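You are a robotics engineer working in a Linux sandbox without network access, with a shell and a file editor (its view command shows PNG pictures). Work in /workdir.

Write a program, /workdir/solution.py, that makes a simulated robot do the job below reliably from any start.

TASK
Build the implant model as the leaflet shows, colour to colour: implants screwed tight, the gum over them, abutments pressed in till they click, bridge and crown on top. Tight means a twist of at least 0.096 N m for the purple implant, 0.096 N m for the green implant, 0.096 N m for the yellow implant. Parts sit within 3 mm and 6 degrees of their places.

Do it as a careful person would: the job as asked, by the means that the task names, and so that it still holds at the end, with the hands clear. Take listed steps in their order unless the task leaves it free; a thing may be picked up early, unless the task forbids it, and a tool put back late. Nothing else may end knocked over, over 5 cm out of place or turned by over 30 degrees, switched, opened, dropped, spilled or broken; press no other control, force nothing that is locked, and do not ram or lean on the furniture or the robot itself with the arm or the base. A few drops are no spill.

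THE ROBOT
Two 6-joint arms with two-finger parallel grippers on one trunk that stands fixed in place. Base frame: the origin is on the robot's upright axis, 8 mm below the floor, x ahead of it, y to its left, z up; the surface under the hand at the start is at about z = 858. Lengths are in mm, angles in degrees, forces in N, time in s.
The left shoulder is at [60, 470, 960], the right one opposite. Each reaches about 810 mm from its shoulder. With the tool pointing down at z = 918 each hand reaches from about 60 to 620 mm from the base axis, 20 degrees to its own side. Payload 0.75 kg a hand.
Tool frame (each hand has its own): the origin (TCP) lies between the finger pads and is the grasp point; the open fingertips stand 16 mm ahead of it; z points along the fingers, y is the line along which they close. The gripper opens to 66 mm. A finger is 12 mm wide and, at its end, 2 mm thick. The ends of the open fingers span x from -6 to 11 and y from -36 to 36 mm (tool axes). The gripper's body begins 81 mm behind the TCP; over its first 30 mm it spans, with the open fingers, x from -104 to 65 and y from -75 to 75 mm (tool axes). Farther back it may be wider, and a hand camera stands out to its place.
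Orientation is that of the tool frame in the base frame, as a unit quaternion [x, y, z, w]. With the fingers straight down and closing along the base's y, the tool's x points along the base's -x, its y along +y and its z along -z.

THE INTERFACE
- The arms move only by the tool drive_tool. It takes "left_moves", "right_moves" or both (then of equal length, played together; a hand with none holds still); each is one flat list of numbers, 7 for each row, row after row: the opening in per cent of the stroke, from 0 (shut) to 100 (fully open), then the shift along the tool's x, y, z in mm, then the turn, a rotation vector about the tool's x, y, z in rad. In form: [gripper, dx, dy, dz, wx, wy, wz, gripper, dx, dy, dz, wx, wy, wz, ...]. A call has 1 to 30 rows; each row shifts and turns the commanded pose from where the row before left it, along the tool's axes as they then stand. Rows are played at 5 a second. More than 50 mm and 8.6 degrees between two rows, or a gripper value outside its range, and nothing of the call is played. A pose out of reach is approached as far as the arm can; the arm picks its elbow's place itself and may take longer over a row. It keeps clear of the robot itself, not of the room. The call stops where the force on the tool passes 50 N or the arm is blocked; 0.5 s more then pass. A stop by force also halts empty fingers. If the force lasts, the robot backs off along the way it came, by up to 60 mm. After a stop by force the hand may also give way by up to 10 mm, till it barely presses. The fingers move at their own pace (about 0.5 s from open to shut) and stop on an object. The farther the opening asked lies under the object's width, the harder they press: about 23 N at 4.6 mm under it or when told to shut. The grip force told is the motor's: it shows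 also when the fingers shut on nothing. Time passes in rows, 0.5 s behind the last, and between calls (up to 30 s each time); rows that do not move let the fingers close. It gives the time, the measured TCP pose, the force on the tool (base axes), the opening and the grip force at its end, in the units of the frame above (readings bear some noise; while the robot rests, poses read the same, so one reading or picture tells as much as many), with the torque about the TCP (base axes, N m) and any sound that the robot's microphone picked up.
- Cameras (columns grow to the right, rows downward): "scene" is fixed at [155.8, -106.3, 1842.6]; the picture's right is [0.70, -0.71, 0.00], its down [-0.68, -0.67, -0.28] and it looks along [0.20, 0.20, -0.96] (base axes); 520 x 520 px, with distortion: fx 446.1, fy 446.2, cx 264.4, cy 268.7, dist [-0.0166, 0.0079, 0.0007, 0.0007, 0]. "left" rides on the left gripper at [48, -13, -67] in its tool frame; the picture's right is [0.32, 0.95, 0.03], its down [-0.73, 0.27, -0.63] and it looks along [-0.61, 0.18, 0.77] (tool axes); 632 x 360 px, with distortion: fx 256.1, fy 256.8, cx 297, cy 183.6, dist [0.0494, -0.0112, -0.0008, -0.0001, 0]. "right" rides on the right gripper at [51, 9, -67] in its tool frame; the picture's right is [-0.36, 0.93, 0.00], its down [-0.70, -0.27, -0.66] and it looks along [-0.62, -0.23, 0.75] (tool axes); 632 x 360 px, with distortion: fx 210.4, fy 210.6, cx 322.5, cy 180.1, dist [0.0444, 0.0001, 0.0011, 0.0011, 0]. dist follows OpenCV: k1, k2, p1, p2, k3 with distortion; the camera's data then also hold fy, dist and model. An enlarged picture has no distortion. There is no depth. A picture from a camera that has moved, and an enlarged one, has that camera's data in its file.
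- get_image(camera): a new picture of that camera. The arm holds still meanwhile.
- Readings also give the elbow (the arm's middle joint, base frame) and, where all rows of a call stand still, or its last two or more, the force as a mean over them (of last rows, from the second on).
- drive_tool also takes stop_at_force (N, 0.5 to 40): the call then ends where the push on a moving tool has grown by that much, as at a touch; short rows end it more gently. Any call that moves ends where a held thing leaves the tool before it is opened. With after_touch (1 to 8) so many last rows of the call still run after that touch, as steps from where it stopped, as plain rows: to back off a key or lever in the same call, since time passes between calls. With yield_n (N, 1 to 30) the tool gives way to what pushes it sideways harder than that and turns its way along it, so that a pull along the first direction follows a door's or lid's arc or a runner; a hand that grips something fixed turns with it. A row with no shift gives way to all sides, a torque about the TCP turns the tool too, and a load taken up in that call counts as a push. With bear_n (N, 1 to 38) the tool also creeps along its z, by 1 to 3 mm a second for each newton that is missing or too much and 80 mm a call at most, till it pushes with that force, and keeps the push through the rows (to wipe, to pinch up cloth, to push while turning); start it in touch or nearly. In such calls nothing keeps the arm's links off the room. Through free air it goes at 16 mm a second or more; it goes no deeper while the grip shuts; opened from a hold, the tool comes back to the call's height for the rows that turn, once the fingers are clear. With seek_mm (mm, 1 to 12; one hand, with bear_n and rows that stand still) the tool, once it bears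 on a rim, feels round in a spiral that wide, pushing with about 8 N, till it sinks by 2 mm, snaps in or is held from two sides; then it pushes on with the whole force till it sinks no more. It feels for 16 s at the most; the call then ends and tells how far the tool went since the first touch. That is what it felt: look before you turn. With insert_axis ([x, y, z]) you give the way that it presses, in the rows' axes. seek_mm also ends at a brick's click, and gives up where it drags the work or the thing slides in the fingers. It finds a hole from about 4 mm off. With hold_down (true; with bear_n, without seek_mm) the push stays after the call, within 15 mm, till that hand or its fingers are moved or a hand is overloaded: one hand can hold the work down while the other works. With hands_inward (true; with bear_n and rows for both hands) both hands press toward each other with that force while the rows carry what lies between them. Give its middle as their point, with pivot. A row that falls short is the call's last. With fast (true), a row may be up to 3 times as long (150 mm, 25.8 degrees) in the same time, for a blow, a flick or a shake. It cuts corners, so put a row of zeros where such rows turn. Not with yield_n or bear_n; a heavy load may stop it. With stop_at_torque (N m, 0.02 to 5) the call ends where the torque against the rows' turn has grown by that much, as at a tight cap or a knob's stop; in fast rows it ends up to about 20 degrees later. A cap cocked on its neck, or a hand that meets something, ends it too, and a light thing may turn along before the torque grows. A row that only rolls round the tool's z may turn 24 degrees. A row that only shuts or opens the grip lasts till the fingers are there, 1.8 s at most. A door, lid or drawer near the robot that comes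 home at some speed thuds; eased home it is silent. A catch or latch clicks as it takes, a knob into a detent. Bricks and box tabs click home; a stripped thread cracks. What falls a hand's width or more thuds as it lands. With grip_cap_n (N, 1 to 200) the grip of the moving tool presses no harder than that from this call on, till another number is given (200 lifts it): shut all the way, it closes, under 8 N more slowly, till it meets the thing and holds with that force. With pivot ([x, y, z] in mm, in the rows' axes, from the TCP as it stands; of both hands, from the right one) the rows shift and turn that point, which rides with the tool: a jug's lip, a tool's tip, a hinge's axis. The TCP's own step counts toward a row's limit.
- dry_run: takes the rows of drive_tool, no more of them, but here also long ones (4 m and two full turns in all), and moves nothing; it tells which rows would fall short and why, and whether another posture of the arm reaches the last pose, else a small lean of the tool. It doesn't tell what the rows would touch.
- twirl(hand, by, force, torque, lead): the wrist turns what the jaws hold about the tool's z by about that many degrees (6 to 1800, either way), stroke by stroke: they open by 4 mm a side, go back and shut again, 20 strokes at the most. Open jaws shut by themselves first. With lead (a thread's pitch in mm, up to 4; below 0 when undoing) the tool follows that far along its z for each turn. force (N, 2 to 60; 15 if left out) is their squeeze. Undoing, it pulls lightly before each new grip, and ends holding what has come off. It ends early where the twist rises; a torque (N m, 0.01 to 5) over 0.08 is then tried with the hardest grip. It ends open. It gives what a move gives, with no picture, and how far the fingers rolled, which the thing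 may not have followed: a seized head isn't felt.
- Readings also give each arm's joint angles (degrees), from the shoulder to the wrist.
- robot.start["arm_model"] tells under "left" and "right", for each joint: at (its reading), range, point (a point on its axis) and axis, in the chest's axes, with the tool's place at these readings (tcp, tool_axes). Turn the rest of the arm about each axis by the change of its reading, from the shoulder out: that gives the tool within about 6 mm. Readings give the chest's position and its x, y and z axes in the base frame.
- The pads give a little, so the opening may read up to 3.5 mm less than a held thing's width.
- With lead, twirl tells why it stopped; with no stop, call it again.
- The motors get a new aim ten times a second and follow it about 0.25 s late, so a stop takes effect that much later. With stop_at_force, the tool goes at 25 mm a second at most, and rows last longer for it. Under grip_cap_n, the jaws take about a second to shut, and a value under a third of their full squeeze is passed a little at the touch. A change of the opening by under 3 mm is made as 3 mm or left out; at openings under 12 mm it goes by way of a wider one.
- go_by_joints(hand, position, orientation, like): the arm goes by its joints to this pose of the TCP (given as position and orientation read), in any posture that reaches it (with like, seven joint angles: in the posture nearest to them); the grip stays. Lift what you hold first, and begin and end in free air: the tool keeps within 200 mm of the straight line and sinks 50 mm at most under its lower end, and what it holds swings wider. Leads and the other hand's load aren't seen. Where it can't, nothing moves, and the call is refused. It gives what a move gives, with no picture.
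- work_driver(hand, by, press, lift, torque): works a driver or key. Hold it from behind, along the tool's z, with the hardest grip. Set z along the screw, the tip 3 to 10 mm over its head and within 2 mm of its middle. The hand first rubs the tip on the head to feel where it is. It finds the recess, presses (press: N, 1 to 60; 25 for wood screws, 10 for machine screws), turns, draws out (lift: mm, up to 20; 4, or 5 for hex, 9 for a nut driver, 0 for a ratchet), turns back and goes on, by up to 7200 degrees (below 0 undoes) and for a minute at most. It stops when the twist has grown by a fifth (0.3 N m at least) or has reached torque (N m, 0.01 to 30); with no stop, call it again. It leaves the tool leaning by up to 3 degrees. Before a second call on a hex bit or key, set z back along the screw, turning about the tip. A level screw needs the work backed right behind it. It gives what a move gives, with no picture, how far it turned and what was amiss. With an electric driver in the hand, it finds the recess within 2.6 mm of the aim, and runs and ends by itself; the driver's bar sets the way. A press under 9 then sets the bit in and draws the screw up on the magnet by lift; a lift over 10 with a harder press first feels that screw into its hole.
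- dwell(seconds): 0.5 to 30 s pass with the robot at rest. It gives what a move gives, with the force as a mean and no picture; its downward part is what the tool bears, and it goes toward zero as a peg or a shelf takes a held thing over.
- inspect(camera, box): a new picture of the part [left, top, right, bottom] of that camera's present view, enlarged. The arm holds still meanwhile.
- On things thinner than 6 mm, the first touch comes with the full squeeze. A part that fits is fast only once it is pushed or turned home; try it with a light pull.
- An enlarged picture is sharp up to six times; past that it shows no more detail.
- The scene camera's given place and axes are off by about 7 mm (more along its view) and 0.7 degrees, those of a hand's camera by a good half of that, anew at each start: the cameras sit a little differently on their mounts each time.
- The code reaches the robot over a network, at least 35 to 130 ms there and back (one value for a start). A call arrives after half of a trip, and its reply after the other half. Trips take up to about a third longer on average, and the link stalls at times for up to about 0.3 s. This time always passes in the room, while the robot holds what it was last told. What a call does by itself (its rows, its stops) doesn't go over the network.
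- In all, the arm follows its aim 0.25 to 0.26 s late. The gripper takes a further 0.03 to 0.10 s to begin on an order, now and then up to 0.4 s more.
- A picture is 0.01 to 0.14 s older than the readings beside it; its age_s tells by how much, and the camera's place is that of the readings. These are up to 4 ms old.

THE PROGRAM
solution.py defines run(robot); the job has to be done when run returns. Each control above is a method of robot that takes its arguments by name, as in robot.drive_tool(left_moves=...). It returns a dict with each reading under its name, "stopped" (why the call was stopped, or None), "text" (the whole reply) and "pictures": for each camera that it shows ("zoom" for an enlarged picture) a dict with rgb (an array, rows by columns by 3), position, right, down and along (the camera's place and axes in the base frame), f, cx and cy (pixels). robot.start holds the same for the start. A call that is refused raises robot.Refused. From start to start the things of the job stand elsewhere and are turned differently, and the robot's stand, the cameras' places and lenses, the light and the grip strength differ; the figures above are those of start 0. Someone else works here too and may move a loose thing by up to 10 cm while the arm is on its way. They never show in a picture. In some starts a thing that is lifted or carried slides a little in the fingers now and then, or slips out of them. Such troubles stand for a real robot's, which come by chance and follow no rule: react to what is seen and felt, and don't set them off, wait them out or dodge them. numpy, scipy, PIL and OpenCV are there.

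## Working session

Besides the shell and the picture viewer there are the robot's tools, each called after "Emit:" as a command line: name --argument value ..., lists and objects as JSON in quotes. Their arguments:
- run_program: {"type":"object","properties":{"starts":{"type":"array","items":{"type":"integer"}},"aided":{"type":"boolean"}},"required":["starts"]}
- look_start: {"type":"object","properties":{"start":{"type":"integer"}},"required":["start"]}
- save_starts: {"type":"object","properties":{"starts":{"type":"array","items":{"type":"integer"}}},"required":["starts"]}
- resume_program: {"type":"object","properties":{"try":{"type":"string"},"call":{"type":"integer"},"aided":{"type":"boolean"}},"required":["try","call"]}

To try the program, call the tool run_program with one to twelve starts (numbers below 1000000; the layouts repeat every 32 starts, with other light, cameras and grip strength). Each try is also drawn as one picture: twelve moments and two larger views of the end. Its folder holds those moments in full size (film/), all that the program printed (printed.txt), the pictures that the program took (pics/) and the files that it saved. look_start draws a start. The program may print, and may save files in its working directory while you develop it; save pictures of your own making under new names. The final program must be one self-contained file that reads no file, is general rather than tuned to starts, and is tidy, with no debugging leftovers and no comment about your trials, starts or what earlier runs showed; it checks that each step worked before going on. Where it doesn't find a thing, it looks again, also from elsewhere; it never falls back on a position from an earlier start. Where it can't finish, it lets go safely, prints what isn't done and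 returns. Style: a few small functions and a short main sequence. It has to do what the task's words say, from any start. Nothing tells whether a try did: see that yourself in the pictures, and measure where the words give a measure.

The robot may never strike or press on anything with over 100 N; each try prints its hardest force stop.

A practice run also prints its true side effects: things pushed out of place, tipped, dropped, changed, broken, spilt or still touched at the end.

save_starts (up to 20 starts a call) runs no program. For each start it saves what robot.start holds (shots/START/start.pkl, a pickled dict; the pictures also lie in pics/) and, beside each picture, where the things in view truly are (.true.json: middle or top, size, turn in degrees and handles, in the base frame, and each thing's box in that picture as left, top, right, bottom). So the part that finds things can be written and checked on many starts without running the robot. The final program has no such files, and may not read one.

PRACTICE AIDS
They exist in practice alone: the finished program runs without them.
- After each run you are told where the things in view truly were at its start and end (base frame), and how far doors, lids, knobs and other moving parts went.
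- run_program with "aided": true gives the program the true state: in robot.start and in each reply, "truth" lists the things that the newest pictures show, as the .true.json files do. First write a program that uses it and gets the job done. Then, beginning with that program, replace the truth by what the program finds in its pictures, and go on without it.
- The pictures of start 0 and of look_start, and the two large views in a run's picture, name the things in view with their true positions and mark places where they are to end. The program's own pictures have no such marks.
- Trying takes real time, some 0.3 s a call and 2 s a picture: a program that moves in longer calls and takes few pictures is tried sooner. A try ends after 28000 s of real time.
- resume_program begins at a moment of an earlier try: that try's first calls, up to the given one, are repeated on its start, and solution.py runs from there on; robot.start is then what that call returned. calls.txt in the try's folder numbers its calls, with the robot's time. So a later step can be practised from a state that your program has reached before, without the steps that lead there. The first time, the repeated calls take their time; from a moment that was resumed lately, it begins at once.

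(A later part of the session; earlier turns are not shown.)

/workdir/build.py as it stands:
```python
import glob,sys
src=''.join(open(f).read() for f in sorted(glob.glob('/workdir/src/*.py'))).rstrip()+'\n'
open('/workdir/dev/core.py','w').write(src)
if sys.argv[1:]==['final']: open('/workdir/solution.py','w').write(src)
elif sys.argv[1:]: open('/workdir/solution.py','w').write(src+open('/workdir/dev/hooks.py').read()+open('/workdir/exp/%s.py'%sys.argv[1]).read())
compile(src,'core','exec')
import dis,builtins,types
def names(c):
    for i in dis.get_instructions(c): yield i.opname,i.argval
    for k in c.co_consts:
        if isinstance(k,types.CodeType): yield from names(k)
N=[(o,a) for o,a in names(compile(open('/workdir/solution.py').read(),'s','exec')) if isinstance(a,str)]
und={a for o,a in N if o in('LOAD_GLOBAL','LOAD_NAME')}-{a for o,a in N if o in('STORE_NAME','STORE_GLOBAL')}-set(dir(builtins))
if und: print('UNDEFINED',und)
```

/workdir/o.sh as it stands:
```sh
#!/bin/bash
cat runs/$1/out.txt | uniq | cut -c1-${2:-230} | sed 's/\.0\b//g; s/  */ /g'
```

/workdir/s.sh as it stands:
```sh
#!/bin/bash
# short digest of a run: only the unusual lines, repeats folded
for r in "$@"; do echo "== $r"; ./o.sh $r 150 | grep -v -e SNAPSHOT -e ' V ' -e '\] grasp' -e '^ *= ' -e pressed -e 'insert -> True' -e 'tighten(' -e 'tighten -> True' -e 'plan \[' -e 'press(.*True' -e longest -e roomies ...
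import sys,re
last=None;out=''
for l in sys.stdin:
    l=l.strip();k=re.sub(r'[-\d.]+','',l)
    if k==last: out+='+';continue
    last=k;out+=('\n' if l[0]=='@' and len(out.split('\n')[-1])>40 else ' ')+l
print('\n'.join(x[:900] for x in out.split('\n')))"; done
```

```bash
cd /workdir; ./s.sh 056_start235 056_start231 056_start264; grep -c PUSHED runs/056_*/out.txt; grep -n -i "stop" runs/056_start235/out.txt | head -5 | cut -c1-300
```

```text
== 056_start235
 @87yi [100] hold 0.98 [-4. 1. 7. 2. -8. -4.] sits [ -0. -0. -17.8] t0.1/99 h79.3
@245pi sits [ -0.5 -0.1 -17.9] t0.9/39 h50.6
@397gi sits [ 0.4 -0. -17.8] t0.3/-101 h87.5
@548gum sits [-0.3 0.3 0.2] t0.3/-7 h0 @582ya sits [-0.6 -0.8 6.1] t0.5/-131 h78.8 [655] press_on(yellowa 45) -> None
@655pa @689ga [718] press(right greena 6 45)! <726 drive_tool> stopped in row 1 (right hand): the force on the tool passed its limit at 50 N (the readings are from after the stop); the commande
@729bridge [778] examined sits [ 0.3 -0.3 14.7] t0.4/-55 h-179.9
@805crown sits [ 0.5 -0.1 16. ] t1.3/165 h0.7 VERDICT OK False real 1561.249713420868
== 056_start231
 @85yi sits [ 0.2 -0.2 -14.8] t0.4/-122 h93.8
@350pi sits [ 0.2 -0.1 -15.1] t0.4/107 h130.6
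@636gi sits [ -0.7 -0.4 -14.9] t0.2/9 h58.6
@876gum sits [ 0.3 0.3 -0.6] t0.1/-24 h-0.2
@904ya [951] glimpse(left jaw)!+ [970] press(left yellowa 6 45)!
@984pa @1041ga @1073bridge sits [ 0.2 -0.2 16.1] t0.6/-71 h179.8
@1101crown sits [ 0.1 -0.3 16.8] t0.7/167 h179.8 VERDICT OK False real 2122.666003227234
== 056_start264
 @87yi sits [ -0. -0.6 -16.4] t0.3/95 h77.2
@386pi sits [ -0.1 0.1 -16.7] t0.3/-161 h-3.9
@656gi sits [ 1. 0.2 -16.4] t0.1/-8 h68.9
@841gum sits [ 0.5 -0.4 0.1] t0.4/-117 h-0.1
@864ya @928pa [933] plan_aside(low))+ @984ga
@1041bridge [1072] press(left bridge 6 6)!+ sits [-1.8 0.4 17.2] t1.1/60 h0.2
@1092crown sits [-0.1 0.2 18.5] t1.2/60 h179.5 VERDICT OK False real 1911.3597903251648
runs/056_start224/out.txt:0
runs/056_start225/out.txt:0
runs/056_start226/out.txt:0
runs/056_start227/out.txt:0
runs/056_start228/out.txt:0
runs/056_start229/out.txt:0
runs/056_start230/out.txt:0
runs/056_start231/out.txt:0
runs/056_start233/out.txt:0
runs/056_start234/out.txt:0
runs/056_start235/out.txt:0
runs/056_start264/out.txt:0
142:   <726 drive_tool> stopped in row 1 (right hand): the force on the tool passed its limit at 50 N (the readings are from after the stop); the commanded pose is now the measured one 
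```

```bash
cd /workdir && python build.py final && cp solution.py tmp/final_057.py && wc -l solution.py && grep -n -i -E "open\(|truth|start [0-9]|debug|TODO|RESUME" solution.py; grep -n "^import\|^from\|print(" solution.py
```

```text
1941 solution.py
2:import collections
3:import contextlib
4:import functools
5:import itertools
7:import cv2
8:import numpy as np
9:from scipy.optimize import least_squares
10:from scipy.spatial import ConvexHull
11:from scipy.spatial.transform import Rotation
1921:        print(f"An abutment under the {teeth.name} has not clicked in again.")
1938:        print(f"Stopped: {trouble}. Not done: {', '.join(steps) or 'the last press on the crown'}.")
```

Emit:
run_program --starts '[22,23,24,25,26,27,28,29,30,31]'

```text
start 22: the program ran to its end; ended at 1379 s after 865 calls; force stops 0; side effects: none; picture: runs/057_start22/film.png
truly, at the start (base frame, mm): gum mask middle [415.0, -311.0, 864.0], turned 7.0 degrees; single crown middle [262.0, 274.0, 873.0], turned -17.0 degrees; dental bridge middle [318.0, 188.0, 873.0], turned 12.0 degrees; purple implant middle [412.0, 265.0, 867.0], turned -158.0 degrees; green implant middle [281.0, 331.0, 867.0], turned -14.0 degrees; yellow implant middle [474.0, 116.0, 866.0], turned 41.0 degrees; green abutment middle [509.0, -274.0, 866.0], turned -80.0 degrees; yellow abutment middle [295.0, -2.0, 866.0], turned -35.0 degrees; purple abutment middle [500.0, -168.0, 872.0], turned 161.0 degrees; implant stand middle [368.0, 107.0, 874.0], turned -88.0 degrees; abutment stand middle [421.0, -204.0, 880.0], turned -25.0 degrees; jawbone model middle [366.0, -53.0, 884.0], turned -96.0 degrees; end lamp lower arm middle [637.0, -160.0, 1135.0], turned to 0.0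 degrees (shut -30.0, open 30.0); end lamp swivel middle [607.0, -183.0, 903.0], turned to 0.0 degrees (shut -70.0, open 70.0); implant model leaflet middle [626.0, 114.0, 982.0], turned -99.0 degrees
truly, at the end (base frame, mm): gum mask middle [363.0, -52.0, 917.0], turned -95.0 degrees; single crown middle [368.0, 7.0, 941.0], turned -95.0 degrees; dental bridge middle [361.0, -71.0, 941.0], turned 85.0 degrees; green implant middle [358.0, -110.0, 903.0], turned 130.0 degrees; yellow implant middle [368.0, 7.0, 903.0], turned 110.0 degrees; yellow abutment middle [368.0, 7.0, 929.0], turned 150.0 degrees; implant stand middle [368.0, 107.0, 874.0], turned -88.0 degrees; jawbone model middle [363.0, -51.0, 884.0], turned -95.0 degrees; abutment stand middle [389.0, -197.0, 880.0], turned -71.0 degrees
truly, parts that move: end lamp lower arm turns from -30 (shut) to 30 (open) degrees: 0 at the start, 0 to 0 on the way, 0 at the end; end lamp swivel turns from -70 (shut) to 70 (open) degrees: 0 at the start, 0 to 0 on the way, 0 at the end; syringe screw plunger turns from 0 (shut) to 360 (open) degrees: 0 at the start, 0 to 0 on the way, 0 at the end; teaching lamp lower arm turns from -30 (shut) to 30 (open) degrees: 0 at the start, 0 to 0 on the way, 0 at the end; syringe screw plunger turns from 0 (shut) to 360 (open) degrees: -0 at the start, -0 to -0 on the way, -0 at the end; syringe screw plunger turns from 0 (shut) to 360 (open) degrees: 0 at the start, 0 to 0 on the way, 0 at the end; syringe screw plunger turns from 0 (shut) to 360 (open) degrees: 0 at the start, 0 to 0 on the way, 0 at the end; syringe screw plunger turns from 0 (shut) to 360 (open) degrees: -0 at the start, -0 to -0 on the way, -0 at the end

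start 23: the program ran to its end; ended at 2666 s after 1392 calls; force stops 0; side effects: none; picture: runs/057_start23/film.png
truly, at the start (base frame, mm): gum mask middle [396.0, -267.0, 855.0], turned -14.0 degrees; single crown middle [606.0, 271.0, 863.0], turned -155.0 degrees; dental bridge middle [525.0, 213.0, 863.0], turned -18.0 degrees; purple implant middle [527.0, 287.0, 858.0], turned 131.0 degrees; green implant middle [532.0, 368.0, 858.0], turned 102.0 degrees; yellow implant middle [562.0, -85.0, 857.0], turned -75.0 degrees; green abutment middle [443.0, -237.0, 857.0], turned 167.0 degrees; yellow abutment middle [400.0, -135.0, 857.0], turned 116.0 degrees; purple abutment middle [569.0, -254.0, 857.0], turned -128.0 degrees; jawbone model middle [460.0, -19.0, 875.0], turned -104.0 degrees; implant stand middle [511.0, 138.0, 870.0], turned -176.0 degrees; abutment stand middle [404.0, -186.0, 857.0], turned -104.0 degrees
truly, at the end (base frame, mm): gum mask middle [461.0, -11.0, 909.0], turned -109.0 degrees; single crown middle [606.0, 271.0, 863.0], turned -155.0 degrees; dental bridge middle [541.0, -10.0, 865.0], turned 73.0 degrees; green implant middle [441.0, -67.0, 894.0], turned -148.0 degrees; yellow implant middle [481.0, 46.0, 894.0], turned -49.0 degrees; green abutment middle [441.0, -67.0, 921.0], turned -137.0 degrees; yellow abutment middle [481.0, 46.0, 921.0], turned 29.0 degrees; purple abutment middle [468.0, 9.0, 921.0], turned -180.0 degrees; abutment stand middle [404.0, -186.0, 857.0], turned -104.0 degrees
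truly, parts that move: end lamp swivel turns from -70 (shut) to 70 (open) degrees: 0 at the start, 0 to 0 on the way, 0 at the end; end lamp lower arm turns from -30 (shut) to 30 (open) degrees: 0 at the start, 0 to 0 on the way, 0 at the end; teaching lamp swivel turns from -70 (shut) to 70 (open) degrees: -0 at the start, -0 to -0 on the way, -0 at the end; teaching lamp lower arm turns from -30 (shut) to 30 (open) degrees: 0 at the start, 0 to 0 on the way, 0 at the end; syringe screw plunger turns from 0 (shut) to 360 (open) degrees: 0 at the start, 0 to 0 on the way, 0 at the end; syringe screw plunger turns from 0 (shut) to 360 (open) degrees: 0 at the start, 0 to 0 on the way, 0 at the end; syringe screw plunger turns from 0 (shut) to 360 (open) degrees: 0 at the start, 0 to 0 on the way, 0 at the end
Stopped: the bridge would not go on its place. Not done: bridge, crown.

start 24: the program ran to its end; ended at 1684 s after 1001 calls; force stops 0; side effects: none; picture: runs/057_start24/film.png
truly, at the start (base frame, mm): gum mask middle [428.0, -315.0, 853.0], turned -12.0 degrees; single crown middle [642.0, 284.0, 862.0], turned -105.0 degrees; dental bridge middle [498.0, 218.0, 862.0], turned 153.0 degrees; purple implant middle [536.0, -40.0, 856.0], turned 81.0 degrees; green implant middle [359.0, 50.0, 856.0], turned 142.0 degrees; yellow implant middle [553.0, 320.0, 856.0], turned 4.0 degrees; green abutment middle [560.0, -199.0, 855.0], turned -136.0 degrees; yellow abutment middle [526.0, -209.0, 855.0], turned -28.0 degrees; purple abutment middle [550.0, -269.0, 861.0], turned 29.0 degrees; abutment stand middle [407.0, -201.0, 869.0], turned -113.0 degrees; jawbone model middle [433.0, -33.0, 874.0], turned -104.0 degrees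; end lamp lower arm middle [672.0, -210.0, 1123.0], turned to 0.0 degrees (shut -30.0, open 30.0); end lamp swivel middle [637.0, -223.0, 892.0], turned to 0.0 degrees (shut -70.0, open 70.0); implant stand middle [480.0, 128.0, 863.0], turned -103.0 degrees
truly, at the end (base frame, mm): gum mask middle [428.0, -37.0, 909.0], turned -105.0 degrees; single crown middle [443.0, 22.0, 934.0], turned -104.0 degrees; dental bridge middle [423.0, -57.0, 934.0], turned -105.0 degrees; yellow implant middle [444.0, 22.0, 894.0], turned -148.0 degrees; abutment stand middle [407.0, -201.0, 869.0], turned -113.0 degrees; jawbone model middle [428.0, -38.0, 874.0], turned -105.0 degrees
truly, parts that move: end lamp lower arm turns from -30 (shut) to 30 (open) degrees: 0 at the start, 0 to 0 on the way, 0 at the end; end lamp swivel turns from -70 (shut) to 70 (open) degrees: 0 at the start, 0 to 0 on the way, 0 at the end; teaching lamp lower arm turns from -30 (shut) to 30 (open) degrees: 0 at the start, 0 to 0 on the way, 0 at the end; teaching lamp swivel turns from -70 (shut) to 70 (open) degrees: -0 at the start, -0 to -0 on the way, -0 at the end; syringe screw plunger turns from 0 (shut) to 360 (open) degrees: 0 at the start, 0 to 0 on the way, 0 at the end; syringe screw plunger turns from 0 (shut) to 360 (open) degrees: -0 at the start, -0 to -0 on the way, -0 at the end; syringe screw plunger turns from 0 (shut) to 360 (open) degrees: -0 at the start, -0 to -0 on the way, -0 at the end

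start 25: the program ran to its end; ended at 1565 s after 1033 calls; force stops 0; side effects: none; picture: runs/057_start25/film.png
truly, at the start (base frame, mm): gum mask middle [609.0, -341.0, 858.0], turned 176.0 degrees; single crown middle [393.0, 142.0, 866.0], turned 43.0 degrees; dental bridge middle [552.0, 197.0, 866.0], turned 107.0 degrees; purple implant middle [448.0, 186.0, 860.0], turned -176.0 degrees; green implant middle [383.0, 280.0, 861.0], turned -162.0 degrees; yellow implant middle [593.0, 60.0, 860.0], turned -58.0 degrees; green abutment middle [578.0, -17.0, 860.0], turned -123.0 degrees; yellow abutment middle [471.0, -326.0, 860.0], turned 146.0 degrees; purple abutment middle [408.0, -353.0, 860.0], turned -146.0 degrees; jawbone model middle [498.0, -93.0, 877.0], turned -81.0 degrees; teaching lamp lower arm middle [714.0, 616.0, 1113.0], turned to 0.0 degrees (shut -30.0, open 30.0); teaching lamp swivel middle [664.0, 588.0, 896.0], turned to -0.0 degrees (shut -70.0, open 70.0); implant stand middle [492.0, 70.0, 873.0], turned 17.0 degrees; abutment stand middle [539.0, -256.0, 860.0], turned -85.0 degrees
truly, at the end (base frame, mm): gum mask middle [486.0, -100.0, 911.0], turned -79.0 degrees; single crown middle [474.0, -42.0, 935.0], turned 100.0 degrees; dental bridge middle [488.0, -119.0, 935.0], turned 101.0 degrees; purple implant middle [482.0, -80.0, 897.0], turned 7.0 degrees; green implant middle [496.0, -157.0, 897.0], turned -4.0 degrees; yellow implant middle [474.0, -42.0, 897.0], turned 82.0 degrees
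truly, parts that move: teaching lamp lower arm turns from -30 (shut) to 30 (open) degrees: 0 at the start, 0 to 0 on the way, 0 at the end; teaching lamp swivel turns from -70 (shut) to 70 (open) degrees: -0 at the start, -0 to -0 on the way, -0 at the end; end lamp swivel turns from -70 (shut) to 70 (open) degrees: 0 at the start, 0 to 0 on the way, 0 at the end; end lamp lower arm turns from -30 (shut) to 30 (open) degrees: 0 at the start, 0 to 0 on the way, 0 at the end; syringe screw plunger turns from 0 (shut) to 360 (open) degrees: 0 at the start, 0 to 0 on the way, 0 at the end; syringe screw plunger turns from 0 (shut) to 360 (open) degrees: 0 at the start, 0 to 0 on the way, 0 at the end; syringe screw plunger turns from 0 (shut) to 360 (open) degrees: 0 at the start, 0 to 0 on the way, 0 at the end; syringe screw plunger turns from 0 (shut) to 360 (open) degrees: 0 at the start, 0 to 0 on the way, 0 at the end

start 26: the program ran to its end; ended at 1288 s after 821 calls; force stops 0; side effects: none; picture: runs/057_start26/film.png
truly, at the start (base frame, mm): gum mask middle [414.0, -196.0, 860.0], turned 2.0 degrees; single crown middle [518.0, 440.0, 869.0], turned -121.0 degrees; dental bridge middle [444.0, 297.0, 869.0], turned -8.0 degrees; purple implant middle [361.0, 430.0, 863.0], turned 83.0 degrees; green implant middle [485.0, 22.0, 863.0], turned -110.0 degrees; yellow implant middle [472.0, 106.0, 863.0], turned -132.0 degrees; green abutment middle [486.0, -118.0, 862.0], turned 94.0 degrees; yellow abutment middle [510.0, -55.0, 862.0], turned -24.0 degrees; purple abutment middle [372.0, -82.0, 862.0], turned 41.0 degrees; abutment stand middle [388.0, -122.0, 876.0], turned 175.0 degrees; jawbone model middle [368.0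, 43.0, 880.0], turned -88.0 degrees; implant stand middle [374.0, 221.0, 870.0], turned -109.0 degrees; end lamp lower arm middle [647.0, -61.0, 1130.0], turned to 0.0 degrees (shut -30.0, open 30.0); end lamp swivel middle [617.0, -83.0, 898.0], turned to 0.0 degrees (shut -70.0, open 70.0); implant model leaflet middle [665.0, 162.0, 978.0], turned -93.0 degrees
truly, at the end (base frame, mm): gum mask middle [355.0, 45.0, 914.0], turned -94.0 degrees; single crown middle [361.0, 105.0, 939.0], turned -95.0 degrees; dental bridge middle [354.0, 25.0, 939.0], turned 86.0 degrees; purple implant middle [357.0, 65.0, 900.0], turned 45.0 degrees; green implant middle [351.0, -14.0, 900.0], turned 161.0 degrees; yellow implant middle [360.0, 105.0, 900.0], turned 172.0 degrees; purple abutment middle [357.0, 65.0, 926.0], turned 132.0 degrees; implant stand middle [374.0, 221.0, 870.0], turned -109.0 degrees; jawbone model middle [356.0, 45.0, 880.0], turned -95.0 degrees; abutment stand middle [388.0, -122.0, 876.0], turned 175.0 degrees
truly, parts that move: end lamp lower arm turns from -30 (shut) to 30 (open) degrees: 0 at the start, 0 to 0 on the way, 0 at the end; end lamp swivel turns from -70 (shut) to 70 (open) degrees: 0 at the start, 0 to 0 on the way, 0 at the end; syringe screw plunger turns from 0 (shut) to 360 (open) degrees: 0 at the start, 0 to 0 on the way, 0 at the end; syringe screw plunger turns from 0 (shut) to 360 (open) degrees: 0 at the start, 0 to 0 on the way, 0 at the end; teaching lamp lower arm turns from -30 (shut) to 30 (open) degrees: 0 at the start, 0 to 0 on the way, 0 at the end; syringe screw plunger turns from 0 (shut) to 360 (open) degrees: 0 at the start, 0 to 0 on the way, 0 at the end; syringe screw plunger turns from 0 (shut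) to 360 (open) degrees: 0 at the start, 0 to 0 on the way, 0 at the end; syringe screw plunger turns from 0 (shut) to 360 (open) degrees: 0 at the start, 0 to 0 on the way, 0 at the end

start 27: the program ran to its end; ended at 1651 s after 1104 calls; force stops 0; side effects: none; picture: runs/057_start27/film.png
truly, at the start (base frame, mm): gum mask middle [514.0, -315.0, 857.0], turned 10.0 degrees; single crown middle [461.0, 330.0, 866.0], turned 87.0 degrees; dental bridge middle [485.0, 237.0, 866.0], turned -168.0 degrees; purple implant middle [588.0, -64.0, 860.0], turned -69.0 degrees; green implant middle [547.0, 304.0, 861.0], turned -17.0 degrees; yellow implant middle [574.0, 62.0, 860.0], turned 12.0 degrees; green abutment middle [480.0, -264.0, 859.0], turned -171.0 degrees; yellow abutment middle [620.0, -121.0, 859.0], turned -43.0 degrees; purple abutment middle [552.0, -235.0, 865.0], turned -169.0 degrees; abutment stand middle [509.0, -207.0, 860.0], turned -80.0 degrees; jawbone model middle [481.0, -46.0, 878.0], turned -80.0 degrees; implant stand middle [464.0, 130.0, 873.0], turned -175.0 degrees
truly, at the end (base frame, mm): gum mask middle [471.0, -43.0, 912.0], turned -81.0 degrees; single crown middle [461.0, 17.0, 937.0], turned -81.0 degrees; dental bridge middle [474.0, -63.0, 937.0], turned 99.0 degrees; green implant middle [481.0, -103.0, 897.0], turned -10.0 degrees; yellow implant middle [461.0, 16.0, 897.0], turned 93.0 degrees; green abutment middle [481.0, -103.0, 924.0], turned -83.0 degrees; implant stand middle [464.0, 130.0, 873.0], turned -175.0 degrees
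truly, parts that move: end lamp swivel turns from -70 (shut) to 70 (open) degrees: 0 at the start, 0 to 0 on the way, 0 at the end; end lamp lower arm turns from -30 (shut) to 30 (open) degrees: 0 at the start, 0 to 0 on the way, 0 at the end; syringe screw plunger turns from 0 (shut) to 360 (open) degrees: -0 at the start, -0 to -0 on the way, -0 at the end; teaching lamp lower arm turns from -30 (shut) to 30 (open) degrees: 0 at the start, 0 to 0 on the way, 0 at the end; syringe screw plunger turns from 0 (shut) to 360 (open) degrees: -0 at the start, -0 to -0 on the way, -0 at the end; syringe screw plunger turns from 0 (shut) to 360 (open) degrees: -0 at the start, -0 to -0 on the way, -0 at the end; syringe screw plunger turns from 0 (shut) to 360 (open) degrees: -0 at the start, -0 to -0 on the way, -0 at the end; syringe screw plunger turns from 0 (shut) to 360 (open) degrees: -0 at the start, -0 to -0 on the way, -0 at the end

start 28: the program ran to its end; ended at 1636 s after 1013 calls; force stops 0; side effects: none; picture: runs/057_start28/film.png
truly, at the start (base frame, mm): gum mask middle [496.0, -245.0, 866.0], turned 2.0 degrees; single crown middle [547.0, 317.0, 874.0], turned 80.0 degrees; dental bridge middle [469.0, 248.0, 874.0], turned -4.0 degrees; purple implant middle [348.0, -59.0, 869.0], turned 105.0 degrees; green implant middle [388.0, 136.0, 869.0], turned -102.0 degrees; yellow implant middle [425.0, 375.0, 868.0], turned 28.0 degrees; green abutment middle [512.0, -41.0, 868.0], turned -157.0 degrees; yellow abutment middle [341.0, 50.0, 868.0], turned 172.0 degrees; purple abutment middle [570.0, 28.0, 873.0], turned -38.0 degrees; abutment stand middle [445.0, -158.0, 882.0], turned -137.0 degrees; jawbone model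 middle [446.0, 4.0, 886.0], turned -100.0 degrees; implant stand middle [489.0, 164.0, 882.0], turned -35.0 degrees; end lamp lower arm middle [700.0, -152.0, 1136.0], turned to 0.0 degrees (shut -30.0, open 30.0); end lamp swivel middle [666.0, -169.0, 904.0], turned to 0.0 degrees (shut -70.0, open 70.0)
truly, at the end (base frame, mm): gum mask middle [445.0, 3.0, 921.0], turned -100.0 degrees; single crown middle [456.0, 64.0, 947.0], turned 80.0 degrees; dental bridge middle [442.0, -16.0, 947.0], turned -100.0 degrees; purple implant middle [449.0, 24.0, 906.0], turned -129.0 degrees; green implant middle [435.0, -57.0, 906.0], turned 131.0 degrees; green abutment middle [435.0, -57.0, 933.0], turned -165.0 degrees; yellow abutment middle [456.0, 64.0, 933.0], turned -10.0 degrees; purple abutment middle [449.0, 24.0, 933.0], turned 34.0 degrees; abutment stand middle [445.0, -158.0, 882.0], turned -137.0 degrees; jawbone model middle [446.0, 4.0, 886.0], turned -100.0 degrees
truly, parts that move: end lamp lower arm turns from -30 (shut) to 30 (open) degrees: 0 at the start, 0 to 0 on the way, 0 at the end; end lamp swivel turns from -70 (shut) to 70 (open) degrees: 0 at the start, 0 to 0 on the way, 0 at the end; syringe screw plunger turns from 0 (shut) to 360 (open) degrees: 0 at the start, 0 to 0 on the way, 0 at the end; syringe screw plunger turns from 0 (shut) to 360 (open) degrees: 0 at the start, 0 to 0 on the way, 0 at the end; syringe screw plunger turns from 0 (shut) to 360 (open) degrees: 0 at the start, 0 to 0 on the way, 0 at the end; syringe screw plunger turns from 0 (shut) to 360 (open) degrees: 0 at the start, 0 to 0 on the way, 0 at the end; teaching lamp lower arm turns from -30 (shut) to 30 (open) degrees: 0 at the start, 0 to 0 on the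 way, 0 at the end; teaching lamp swivel turns from -70 (shut) to 70 (open) degrees: -0 at the start, -0 to -0 on the way, -0 at the end

start 29: the program ran to its end; ended at 1287 s after 796 calls; force stops 0; side effects: none; picture: runs/057_start29/film.png
truly, at the start (base frame, mm): gum mask middle [444.0, -358.0, 848.0], turned 16.0 degrees; single crown middle [503.0, 142.0, 857.0], turned -1.0 degrees; dental bridge middle [500.0, -55.0, 857.0], turned 93.0 degrees; purple implant middle [362.0, 221.0, 851.0], turned 42.0 degrees; green implant middle [434.0, 226.0, 852.0], turned 163.0 degrees; yellow implant middle [521.0, 287.0, 851.0], turned -59.0 degrees; green abutment middle [514.0, -155.0, 850.0], turned -176.0 degrees; yellow abutment middle [553.0, -224.0, 856.0], turned -118.0 degrees; purple abutment middle [371.0, -300.0, 856.0], turned 142.0 degrees; implant stand middle [419.0, 86.0, 858.0], turned -113.0 degrees; abutment stand middle [428.0, -258.0, 851.0], turned -93.0 degrees; jawbone model middle [408.0, -86.0, 869.0], turned -74.0 degrees; end lamp lower arm middle [687.0, -202.0, 1119.0], turned to 0.0 degrees (shut -30.0, open 30.0); end lamp swivel middle [656.0, -224.0, 887.0], turned to 0.0 degrees (shut -70.0, open 70.0); implant model leaflet middle [645.0, 79.0, 965.0], turned -90.0 degrees
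truly, at the end (base frame, mm): gum mask middle [406.0, -86.0, 903.0], turned -74.0 degrees; single crown middle [389.0, -27.0, 928.0], turned -73.0 degrees; dental bridge middle [412.0, -105.0, 928.0], turned 107.0 degrees; purple implant middle [400.0, -66.0, 888.0], turned -151.0 degrees; green implant middle [423.0, -143.0, 888.0], turned 178.0 degrees; yellow implant middle [389.0, -28.0, 888.0], turned 136.0 degrees; purple abutment middle [400.0, -66.0, 915.0], turned -23.0 degrees; jawbone model middle [406.0, -85.0, 869.0], turned -74.0 degrees; implant stand middle [419.0, 86.0, 858.0], turned -113.0 degrees; abutment stand middle [428.0, -258.0, 851.0], turned -93.0 degrees
truly, parts that move: end lamp lower arm turns from -30 (shut) to 30 (open) degrees: 0 at the start, 0 to 0 on the way, 0 at the end; end lamp swivel turns from -70 (shut) to 70 (open) degrees: 0 at the start, 0 to 0 on the way, 0 at the end; teaching lamp lower arm turns from -30 (shut) to 30 (open) degrees: 0 at the start, 0 to 0 on the way, 0 at the end; teaching lamp swivel turns from -70 (shut) to 70 (open) degrees: -0 at the start, -0 to -0 on the way, -0 at the end; syringe screw plunger turns from 0 (shut) to 360 (open) degrees: 0 at the start, 0 to 0 on the way, 0 at the end; syringe screw plunger turns from 0 (shut) to 360 (open) degrees: 0 at the start, 0 to 0 on the way, 0 at the end; syringe screw plunger turns from 0 (shut) to 360 (open) degrees: 0 at the start, 0 to 0 on the way, 0 at the end; syringe screw plunger turns from 0 (shut) to 360 (open) degrees: 0 at the start, 0 to 0 on the way, 0 at the end

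start 30: the program ran to its end; ended at 1286 s after 860 calls; force stops 0; side effects: none; picture: runs/057_start30/film.png
truly, at the start (base frame, mm): gum mask middle [435.0, -278.0, 857.0], turned -18.0 degrees; single crown middle [377.0, 322.0, 866.0], turned 4.0 degrees; dental bridge middle [451.0, 231.0, 866.0], turned -9.0 degrees; purple implant middle [526.0, 303.0, 860.0], turned 79.0 degrees; green implant middle [504.0, 43.0, 861.0], turned 91.0 degrees; yellow implant middle [470.0, 405.0, 860.0], turned 123.0 degrees; green abutment middle [286.0, -219.0, 859.0], turned -143.0 degrees; yellow abutment middle [465.0, -98.0, 860.0], turned -158.0 degrees; purple abutment middle [515.0, -227.0, 860.0], turned 131.0 degrees; jawbone model middle [397.0, -4.0, 878.0], turned -96.0 degrees; implant stand middle [425.0, 157.0, 874.0], turned -53.0 degrees; abutment stand middle [432.0, -183.0, 860.0], turned -111.0 degrees; end lamp lower arm middle [660.0, -142.0, 1128.0], turned to 0.0 degrees (shut -30.0, open 30.0); end lamp swivel middle [627.0, -161.0, 896.0], turned to 0.0 degrees (shut -70.0, open 70.0); implant model leaflet middle [677.0, 142.0, 977.0], turned -106.0 degrees
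truly, at the end (base frame, mm): gum mask middle [393.0, -5.0, 913.0], turned -96.0 degrees; single crown middle [399.0, 57.0, 939.0], turned 84.0 degrees; dental bridge middle [391.0, -25.0, 939.0], turned 84.0 degrees; purple implant middle [395.0, 16.0, 898.0], turned 30.0 degrees; green implant middle [386.0, -66.0, 898.0], turned 156.0 degrees; abutment stand middle [401.0, -167.0, 860.0], turned -111.0 degrees; implant stand middle [425.0, 157.0, 874.0], turned -53.0 degrees; jawbone model middle [393.0, -5.0, 878.0], turned -96.0 degrees
truly, parts that move: end lamp lower arm turns from -30 (shut) to 30 (open) degrees: 0 at the start, 0 to 0 on the way, 0 at the end; end lamp swivel turns from -70 (shut) to 70 (open) degrees: 0 at the start, 0 to 0 on the way, 0 at the end; teaching lamp lower arm turns from -30 (shut) to 30 (open) degrees: 0 at the start, 0 to 0 on the way, 0 at the end; teaching lamp swivel turns from -70 (shut) to 70 (open) degrees: -0 at the start, -0 to -0 on the way, -0 at the end; syringe screw plunger turns from 0 (shut) to 360 (open) degrees: 0 at the start, 0 to 0 on the way, 0 at the end; syringe screw plunger turns from 0 (shut) to 360 (open) degrees: -0 at the start, -0 to -0 on the way, -0 at the end; syringe screw plunger turns from 0 (shut) to 360 (open) degrees: -0 at the start, -0 to -0 on the way, -0 at the end; syringe screw plunger turns from 0 (shut) to 360 (open) degrees: -0 at the start, -0 to -0 on the way, -0 at the end

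start 31: the program ran to its end; ended at 1531 s after 959 calls; force stops 0; side effects: none; picture: runs/057_start31/film.png
truly, at the start (base frame, mm): gum mask middle [380.0, -322.0, 855.0], turned -5.0 degrees; single crown middle [294.0, 177.0, 864.0], turned -14.0 degrees; dental bridge middle [410.0, 176.0, 864.0], turned -22.0 degrees; purple implant middle [462.0, 305.0, 858.0], turned 101.0 degrees; green implant middle [462.0, -3.0, 859.0], turned -19.0 degrees; yellow implant middle [270.0, -165.0, 858.0], turned -144.0 degrees; green abutment middle [441.0, -85.0, 857.0], turned -160.0 degrees; yellow abutment middle [438.0, -282.0, 857.0], turned 125.0 degrees; purple abutment middle [450.0, -187.0, 857.0], turned 100.0 degrees; implant stand middle [386.0, 87.0, 872.0], turned -25.0 degrees; jawbone model middle [363.0, -77.0, 876.0], turned -93.0 degrees; abutment stand middle [390.0, -245.0, 858.0], turned -91.0 degrees; end lamp lower arm middle [632.0, -203.0, 1125.0], turned to 0.0 degrees (shut -30.0, open 30.0); implant model leaflet middle [621.0, 59.0, 971.0], turned -97.0 degrees; end lamp swivel middle [601.0, -223.0, 893.0], turned to 0.0 degrees (shut -70.0, open 70.0)
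truly, at the end (base frame, mm): gum mask middle [360.0, -78.0, 912.0], turned -93.0 degrees; single crown middle [363.0, -14.0, 938.0], turned -95.0 degrees; dental bridge middle [359.0, -98.0, 938.0], turned -92.0 degrees; purple implant middle [361.0, -56.0, 897.0], turned -75.0 degrees; yellow implant middle [363.0, -14.0, 897.0], turned 4.0 degrees; yellow abutment middle [363.0, -14.0, 925.0], turned 3.0 degrees; jawbone model middle [360.0, -77.0, 876.0], turned -92.0 degrees; implant stand middle [386.0, 87.0, 872.0], turned -25.0 degrees; abutment stand middle [404.0, -225.0, 858.0], turned -92.0 degrees
truly, parts that move: end lamp lower arm turns from -30 (shut) to 30 (open) degrees: 0 at the start, 0 to 0 on the way, 0 at the end; end lamp swivel turns from -70 (shut) to 70 (open) degrees: 0 at the start, 0 to 0 on the way, 0 at the end; teaching lamp lower arm turns from -30 (shut) to 30 (open) degrees: 0 at the start, 0 to 0 on the way, 0 at the end; syringe screw plunger turns from 0 (shut) to 360 (open) degrees: -0 at the start, -0 to -0 on the way, -0 at the end; syringe screw plunger turns from 0 (shut) to 360 (open) degrees: -0 at the start, -0 to -0 on the way, -0 at the end; syringe screw plunger turns from 0 (shut) to 360 (open) degrees: 0 at the start, 0 to 0 on the way, 0 at the end; syringe screw plunger turns from 0 (shut) to 360 (open) degrees: -0 at the start, -0 to -0 on the way, -0 at the end
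```

```bash
cd /workdir; ls runs/057_start23 runs/057_start23/film | head -40; ls runs/057_start23/pics | wc -l; for s in 22 23 24 25 26 27 28 29 30 31; do echo $s $(cat runs/057_start$s/printed.txt | head -3); done; sed -n 1,3p runs/057_start23/calls.txt | cut -c1-300; cat dev/hooks.py | head -120
```

```text
runs/057_start23:
calls.txt
film
film.png
pics
printed.txt
solution.py

runs/057_start23/film:
00_0s.png
01_73s.png
02_129s.png
03_255s.png
04_395s.png
05_676s.png
06_841s.png
07_1150s.png
08_1431s.png
09_1968s.png
10_2337s.png
11_2666s.png
870
22
23 Stopped: the bridge would not go on its place. Not done: bridge, crown.
24
25
26
27
28
29
30
31
1 1.6 s go_by_joints
2 4.9 s go_by_joints
3 5.0 s inspect

# ======== DEV HOOKS
import sys,time,pickle,os,traceback
np.set_printoptions(precision=1,suppress=True,linewidth=200)
class Spy:
    def __init__(s,robot):
        s.robot=robot;s.n=0;s.start=robot.start;s.Refused=robot.Refused;s.T={};s.clock=0;s.see(robot.start);s.t0=time.time();s.pic=0;s.log=open('moves.txt','w',buffering=1)
    def see(s,r):
        s.T.update({t['name']:t for t in r.get('truth') or []});s.clock=r.get('clock',s.clock)
    def __getattr__(s,name):
        def f(**k):
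            s.n+=1;r=getattr(s.robot,name)(**k);s.see(r);s.pic+=name in('inspect','get_image')
            extra=[l for l in r['text'].split('\n') if l and not l.startswith(('clock','left_','right_','chest','left joints','right joints','stops so far','hardest press'))] if name not in('inspect','get_image') else []
            h=k.get('hand') or ('left' if 'left_moves' in k else 'right' if 'right_moves' in k else None)
            if h: print(s.n,*[x.name for x in traceback.extract_stack()[::-1] if x.name not in ("f","g","drive","<genexpr>","play","jump")][:2],h[0],r[h+'_position'],np.delete(r[h+'_joint angles'],2),r[h+'_gripper_width'],'F',r[h+'_contact_force'],r[h+'_moment'],file=s.log)
            if extra or r['stopped']: print('   <%d %s>'%(s.n,name),r['stopped'] or '','' if r['stopped'] else ' | '.join(extra)[:200])
            return r
        return f
SPY=None
def short(v):
    if isinstance(v,(Thing,Arm,Camera)): return v.name
    if isinstance(v,np.ndarray) and v.shape==(4,4): return '%s t%.1f/%.0f h%.1f'%(v[:3,3],angle(v[:3,2],Z),heading(v[:3,2]),heading(v[:3,0]))
    if isinstance(v,float): return '%.2f'%v
    if isinstance(v,(Bench,View)): return ''
    if isinstance(v,(tuple,list)): return '('+' '.join(short(x) for x in v[:9]).strip()+')'
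    return str(v)[:90]
DEPTH=[0]
def trace(*names,enter=False):
    for name in names:
        owner,_,n=name.rpartition('.')
        if not owner and n not in globals(): continue
        f=getattr(globals()[owner],n) if owner else globals()[n]
        def g(*a,f=f,n=n,**k):
            head=lambda:'%s[%d %.0fs] %s%s'%(' '*DEPTH[0],SPY.n,SPY.clock,n,short(a))
            if enter: print(head())
            DEPTH[0]+=1
            try: r=f(*a,**k)
            except Exception as e: print(' '*DEPTH[0],n,'RAISED',repr(e)[:200]);raise
            finally: DEPTH[0]-=1
            if not enter: print(head(),'->',short(r))
            elif r is not None: print(' '*DEPTH[0],n,'->',short(r))
            return r
        setattr(globals()[owner],n,g) if owner else globals().update({n:g})
def drawn(v,items):
    im=np.ascontiguousarray(np.uint8(np.clip(v.rgb[:,:,::-1],0,255)))
    for sh,T in items:
        for u in v.project(apply(T,sh.between(outline(sh,T,v)[0]))): cv2.circle(im,(int(u[0]*16),int(u[1]*16)),16,(0,0,255),-1,cv2.LINE_AA,4)
    return im
_fit=Thing.fit;BEST={}
def fit_hook(self,start,view,*a):
    r=_fit(self,start,view,*a);key='fits/%04d_%s.jpg'%(SPY.n,self.name.replace(' ','_'))
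    if r[1]>=BEST.get(key,0):
        BEST[key]=r[1];im=drawn(view,[(self.shapes[-1],r[0])]);cv2.putText(im,'%.2f'%r[1],(4,im.shape[0]-8),0,.8,(0,0,255),2);cv2.imwrite(key,im)
    return r
Thing.fit=fit_hook
TRUE={'jaw':'jawbone model','gum':'gum mask','bridge':'dental bridge','crown':'single crown','tall stand':'implant stand','low stand':'abutment stand','leaflet':'implant model leaflet'}
def compare(b,names=None):
    j=SPY.T.get('jawbone model');o=b.jaw.middle()-j['centre'] if j else np.zeros(3)
    for n,t in b.things.items():
        if names and n not in names: continue
        r=SPY.T.get(TRUE.get(n,n))
        print('  =',n,None if t.place is None else short(t.place),*(['| err',None if t.place is None else t.middle()-o-r['centre'],'true',r['centre'],r['tilt'],r['yaw']] if r else []))
def snapshot(b):
    st=dict(table=b.table,things={n:{k:v for k,v in vars(t).items() if k not in('shape','shapes','models','attitudes','odd')} for n,t in b.things.items()},
      cams=[(c.mount,c.whites,c.whole) for c in [a.camera for a in b.arms]+[b.scene]],
      arms=[dict({k:getattr(a,k) for k in('offsets','slack','opening','grasp','aim','clicks')},held=a.held and a.held.name) for a in b.arms],
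      reply={k:v for a in b.arms for k,v in a.reply.items() if k.startswith(a.name)},n=SPY.n,T=SPY.T,extra={},homes={t.name:p for t,p in b.homes.items()},top=b.top.corners)
    pickle.dump(st,open('state_%d.pkl'%SPY.n,'wb'));print('SNAPSHOT',SPY.n)
def restore(robot,path):
    st=pickle.load(open(path,'rb'));M={'first lamp':'right lamp','second lamp':'left lamp'}
    for key in ('things','homes'): st[key]={M.get(n,n):(dict(v,name=M.get(n,n)) if key=='things' else v) for n,v in st.get(key,{}).items()}
    robot.start={**st['reply'],'pictures':dict(zip(('left','right','scene'),[c[2] for c in st['cams']]))};robot.n=st['n'];robot.T={**st['T'],**robot.T}
    robot.start['clock']=0;b=Bench(robot);b.table=st['table'];b.top=Piece(st['top']);b.homes={b.things[n]:p for n,p in st.get('homes',{}).items()}
    for n,d in st['things'].items(): vars(b.things[n]).update(d);b.things[n].resize(d['scale'])
    b.fence_off(pole_model,[t.place for t in b.things.values() if t.kind=='lamp' and t.place is not None])
    if b.things['gum'].level is not None: b.fix(b.things['gum'],0)
    for c,d in zip([a.camera for a in b.arms]+[b.scene],st['cams']): c.mount,c.whites=d[:2]
    for a,d in zip(b.arms,st['arms']): vars(a).update(d);a.held=b.things.get(d['held']);a.note(robot.start)
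    return b
def begin(robot):
    global SPY
    sys.stdout=open('out.txt','w',buffering=1);os.makedirs('fits',exist_ok=True);SPY=Spy(robot);return SPY
def st(arm,tag=''): print('   ',tag,SPY.n,'tool',short(arm.tool),'lag',np.round(arm.aim+arm.offsets-arm.joints,1),'w',arm.width,'F',arm.reply[arm.name+'_contact_force'],arm.reply[arm.name+'_moment'],arm.held and short(inv(B.seat(arm.held,0))@arm.held.place) or '')
def tr(b,*names):
    b.scene.look(b.jaw.corners(),20)
    print('    T',*[(n,r['centre'],r['tilt'],r['yaw']) for n in ('jaw',)+names for r in [SPY.T[TRUE.get(n,n)]]])
def after(name,f):
    owner,_,n=name.rpartition('.');o=getattr(globals()[owner],n) if owner else globals()[n]
    def g(*a,**k):
        r=o(*a,**k);f(*a);return r
    setattr(globals()[owner],n,g) if owner else globals().update({n:g})

def wrap(d): return (d+180)%360-180
```

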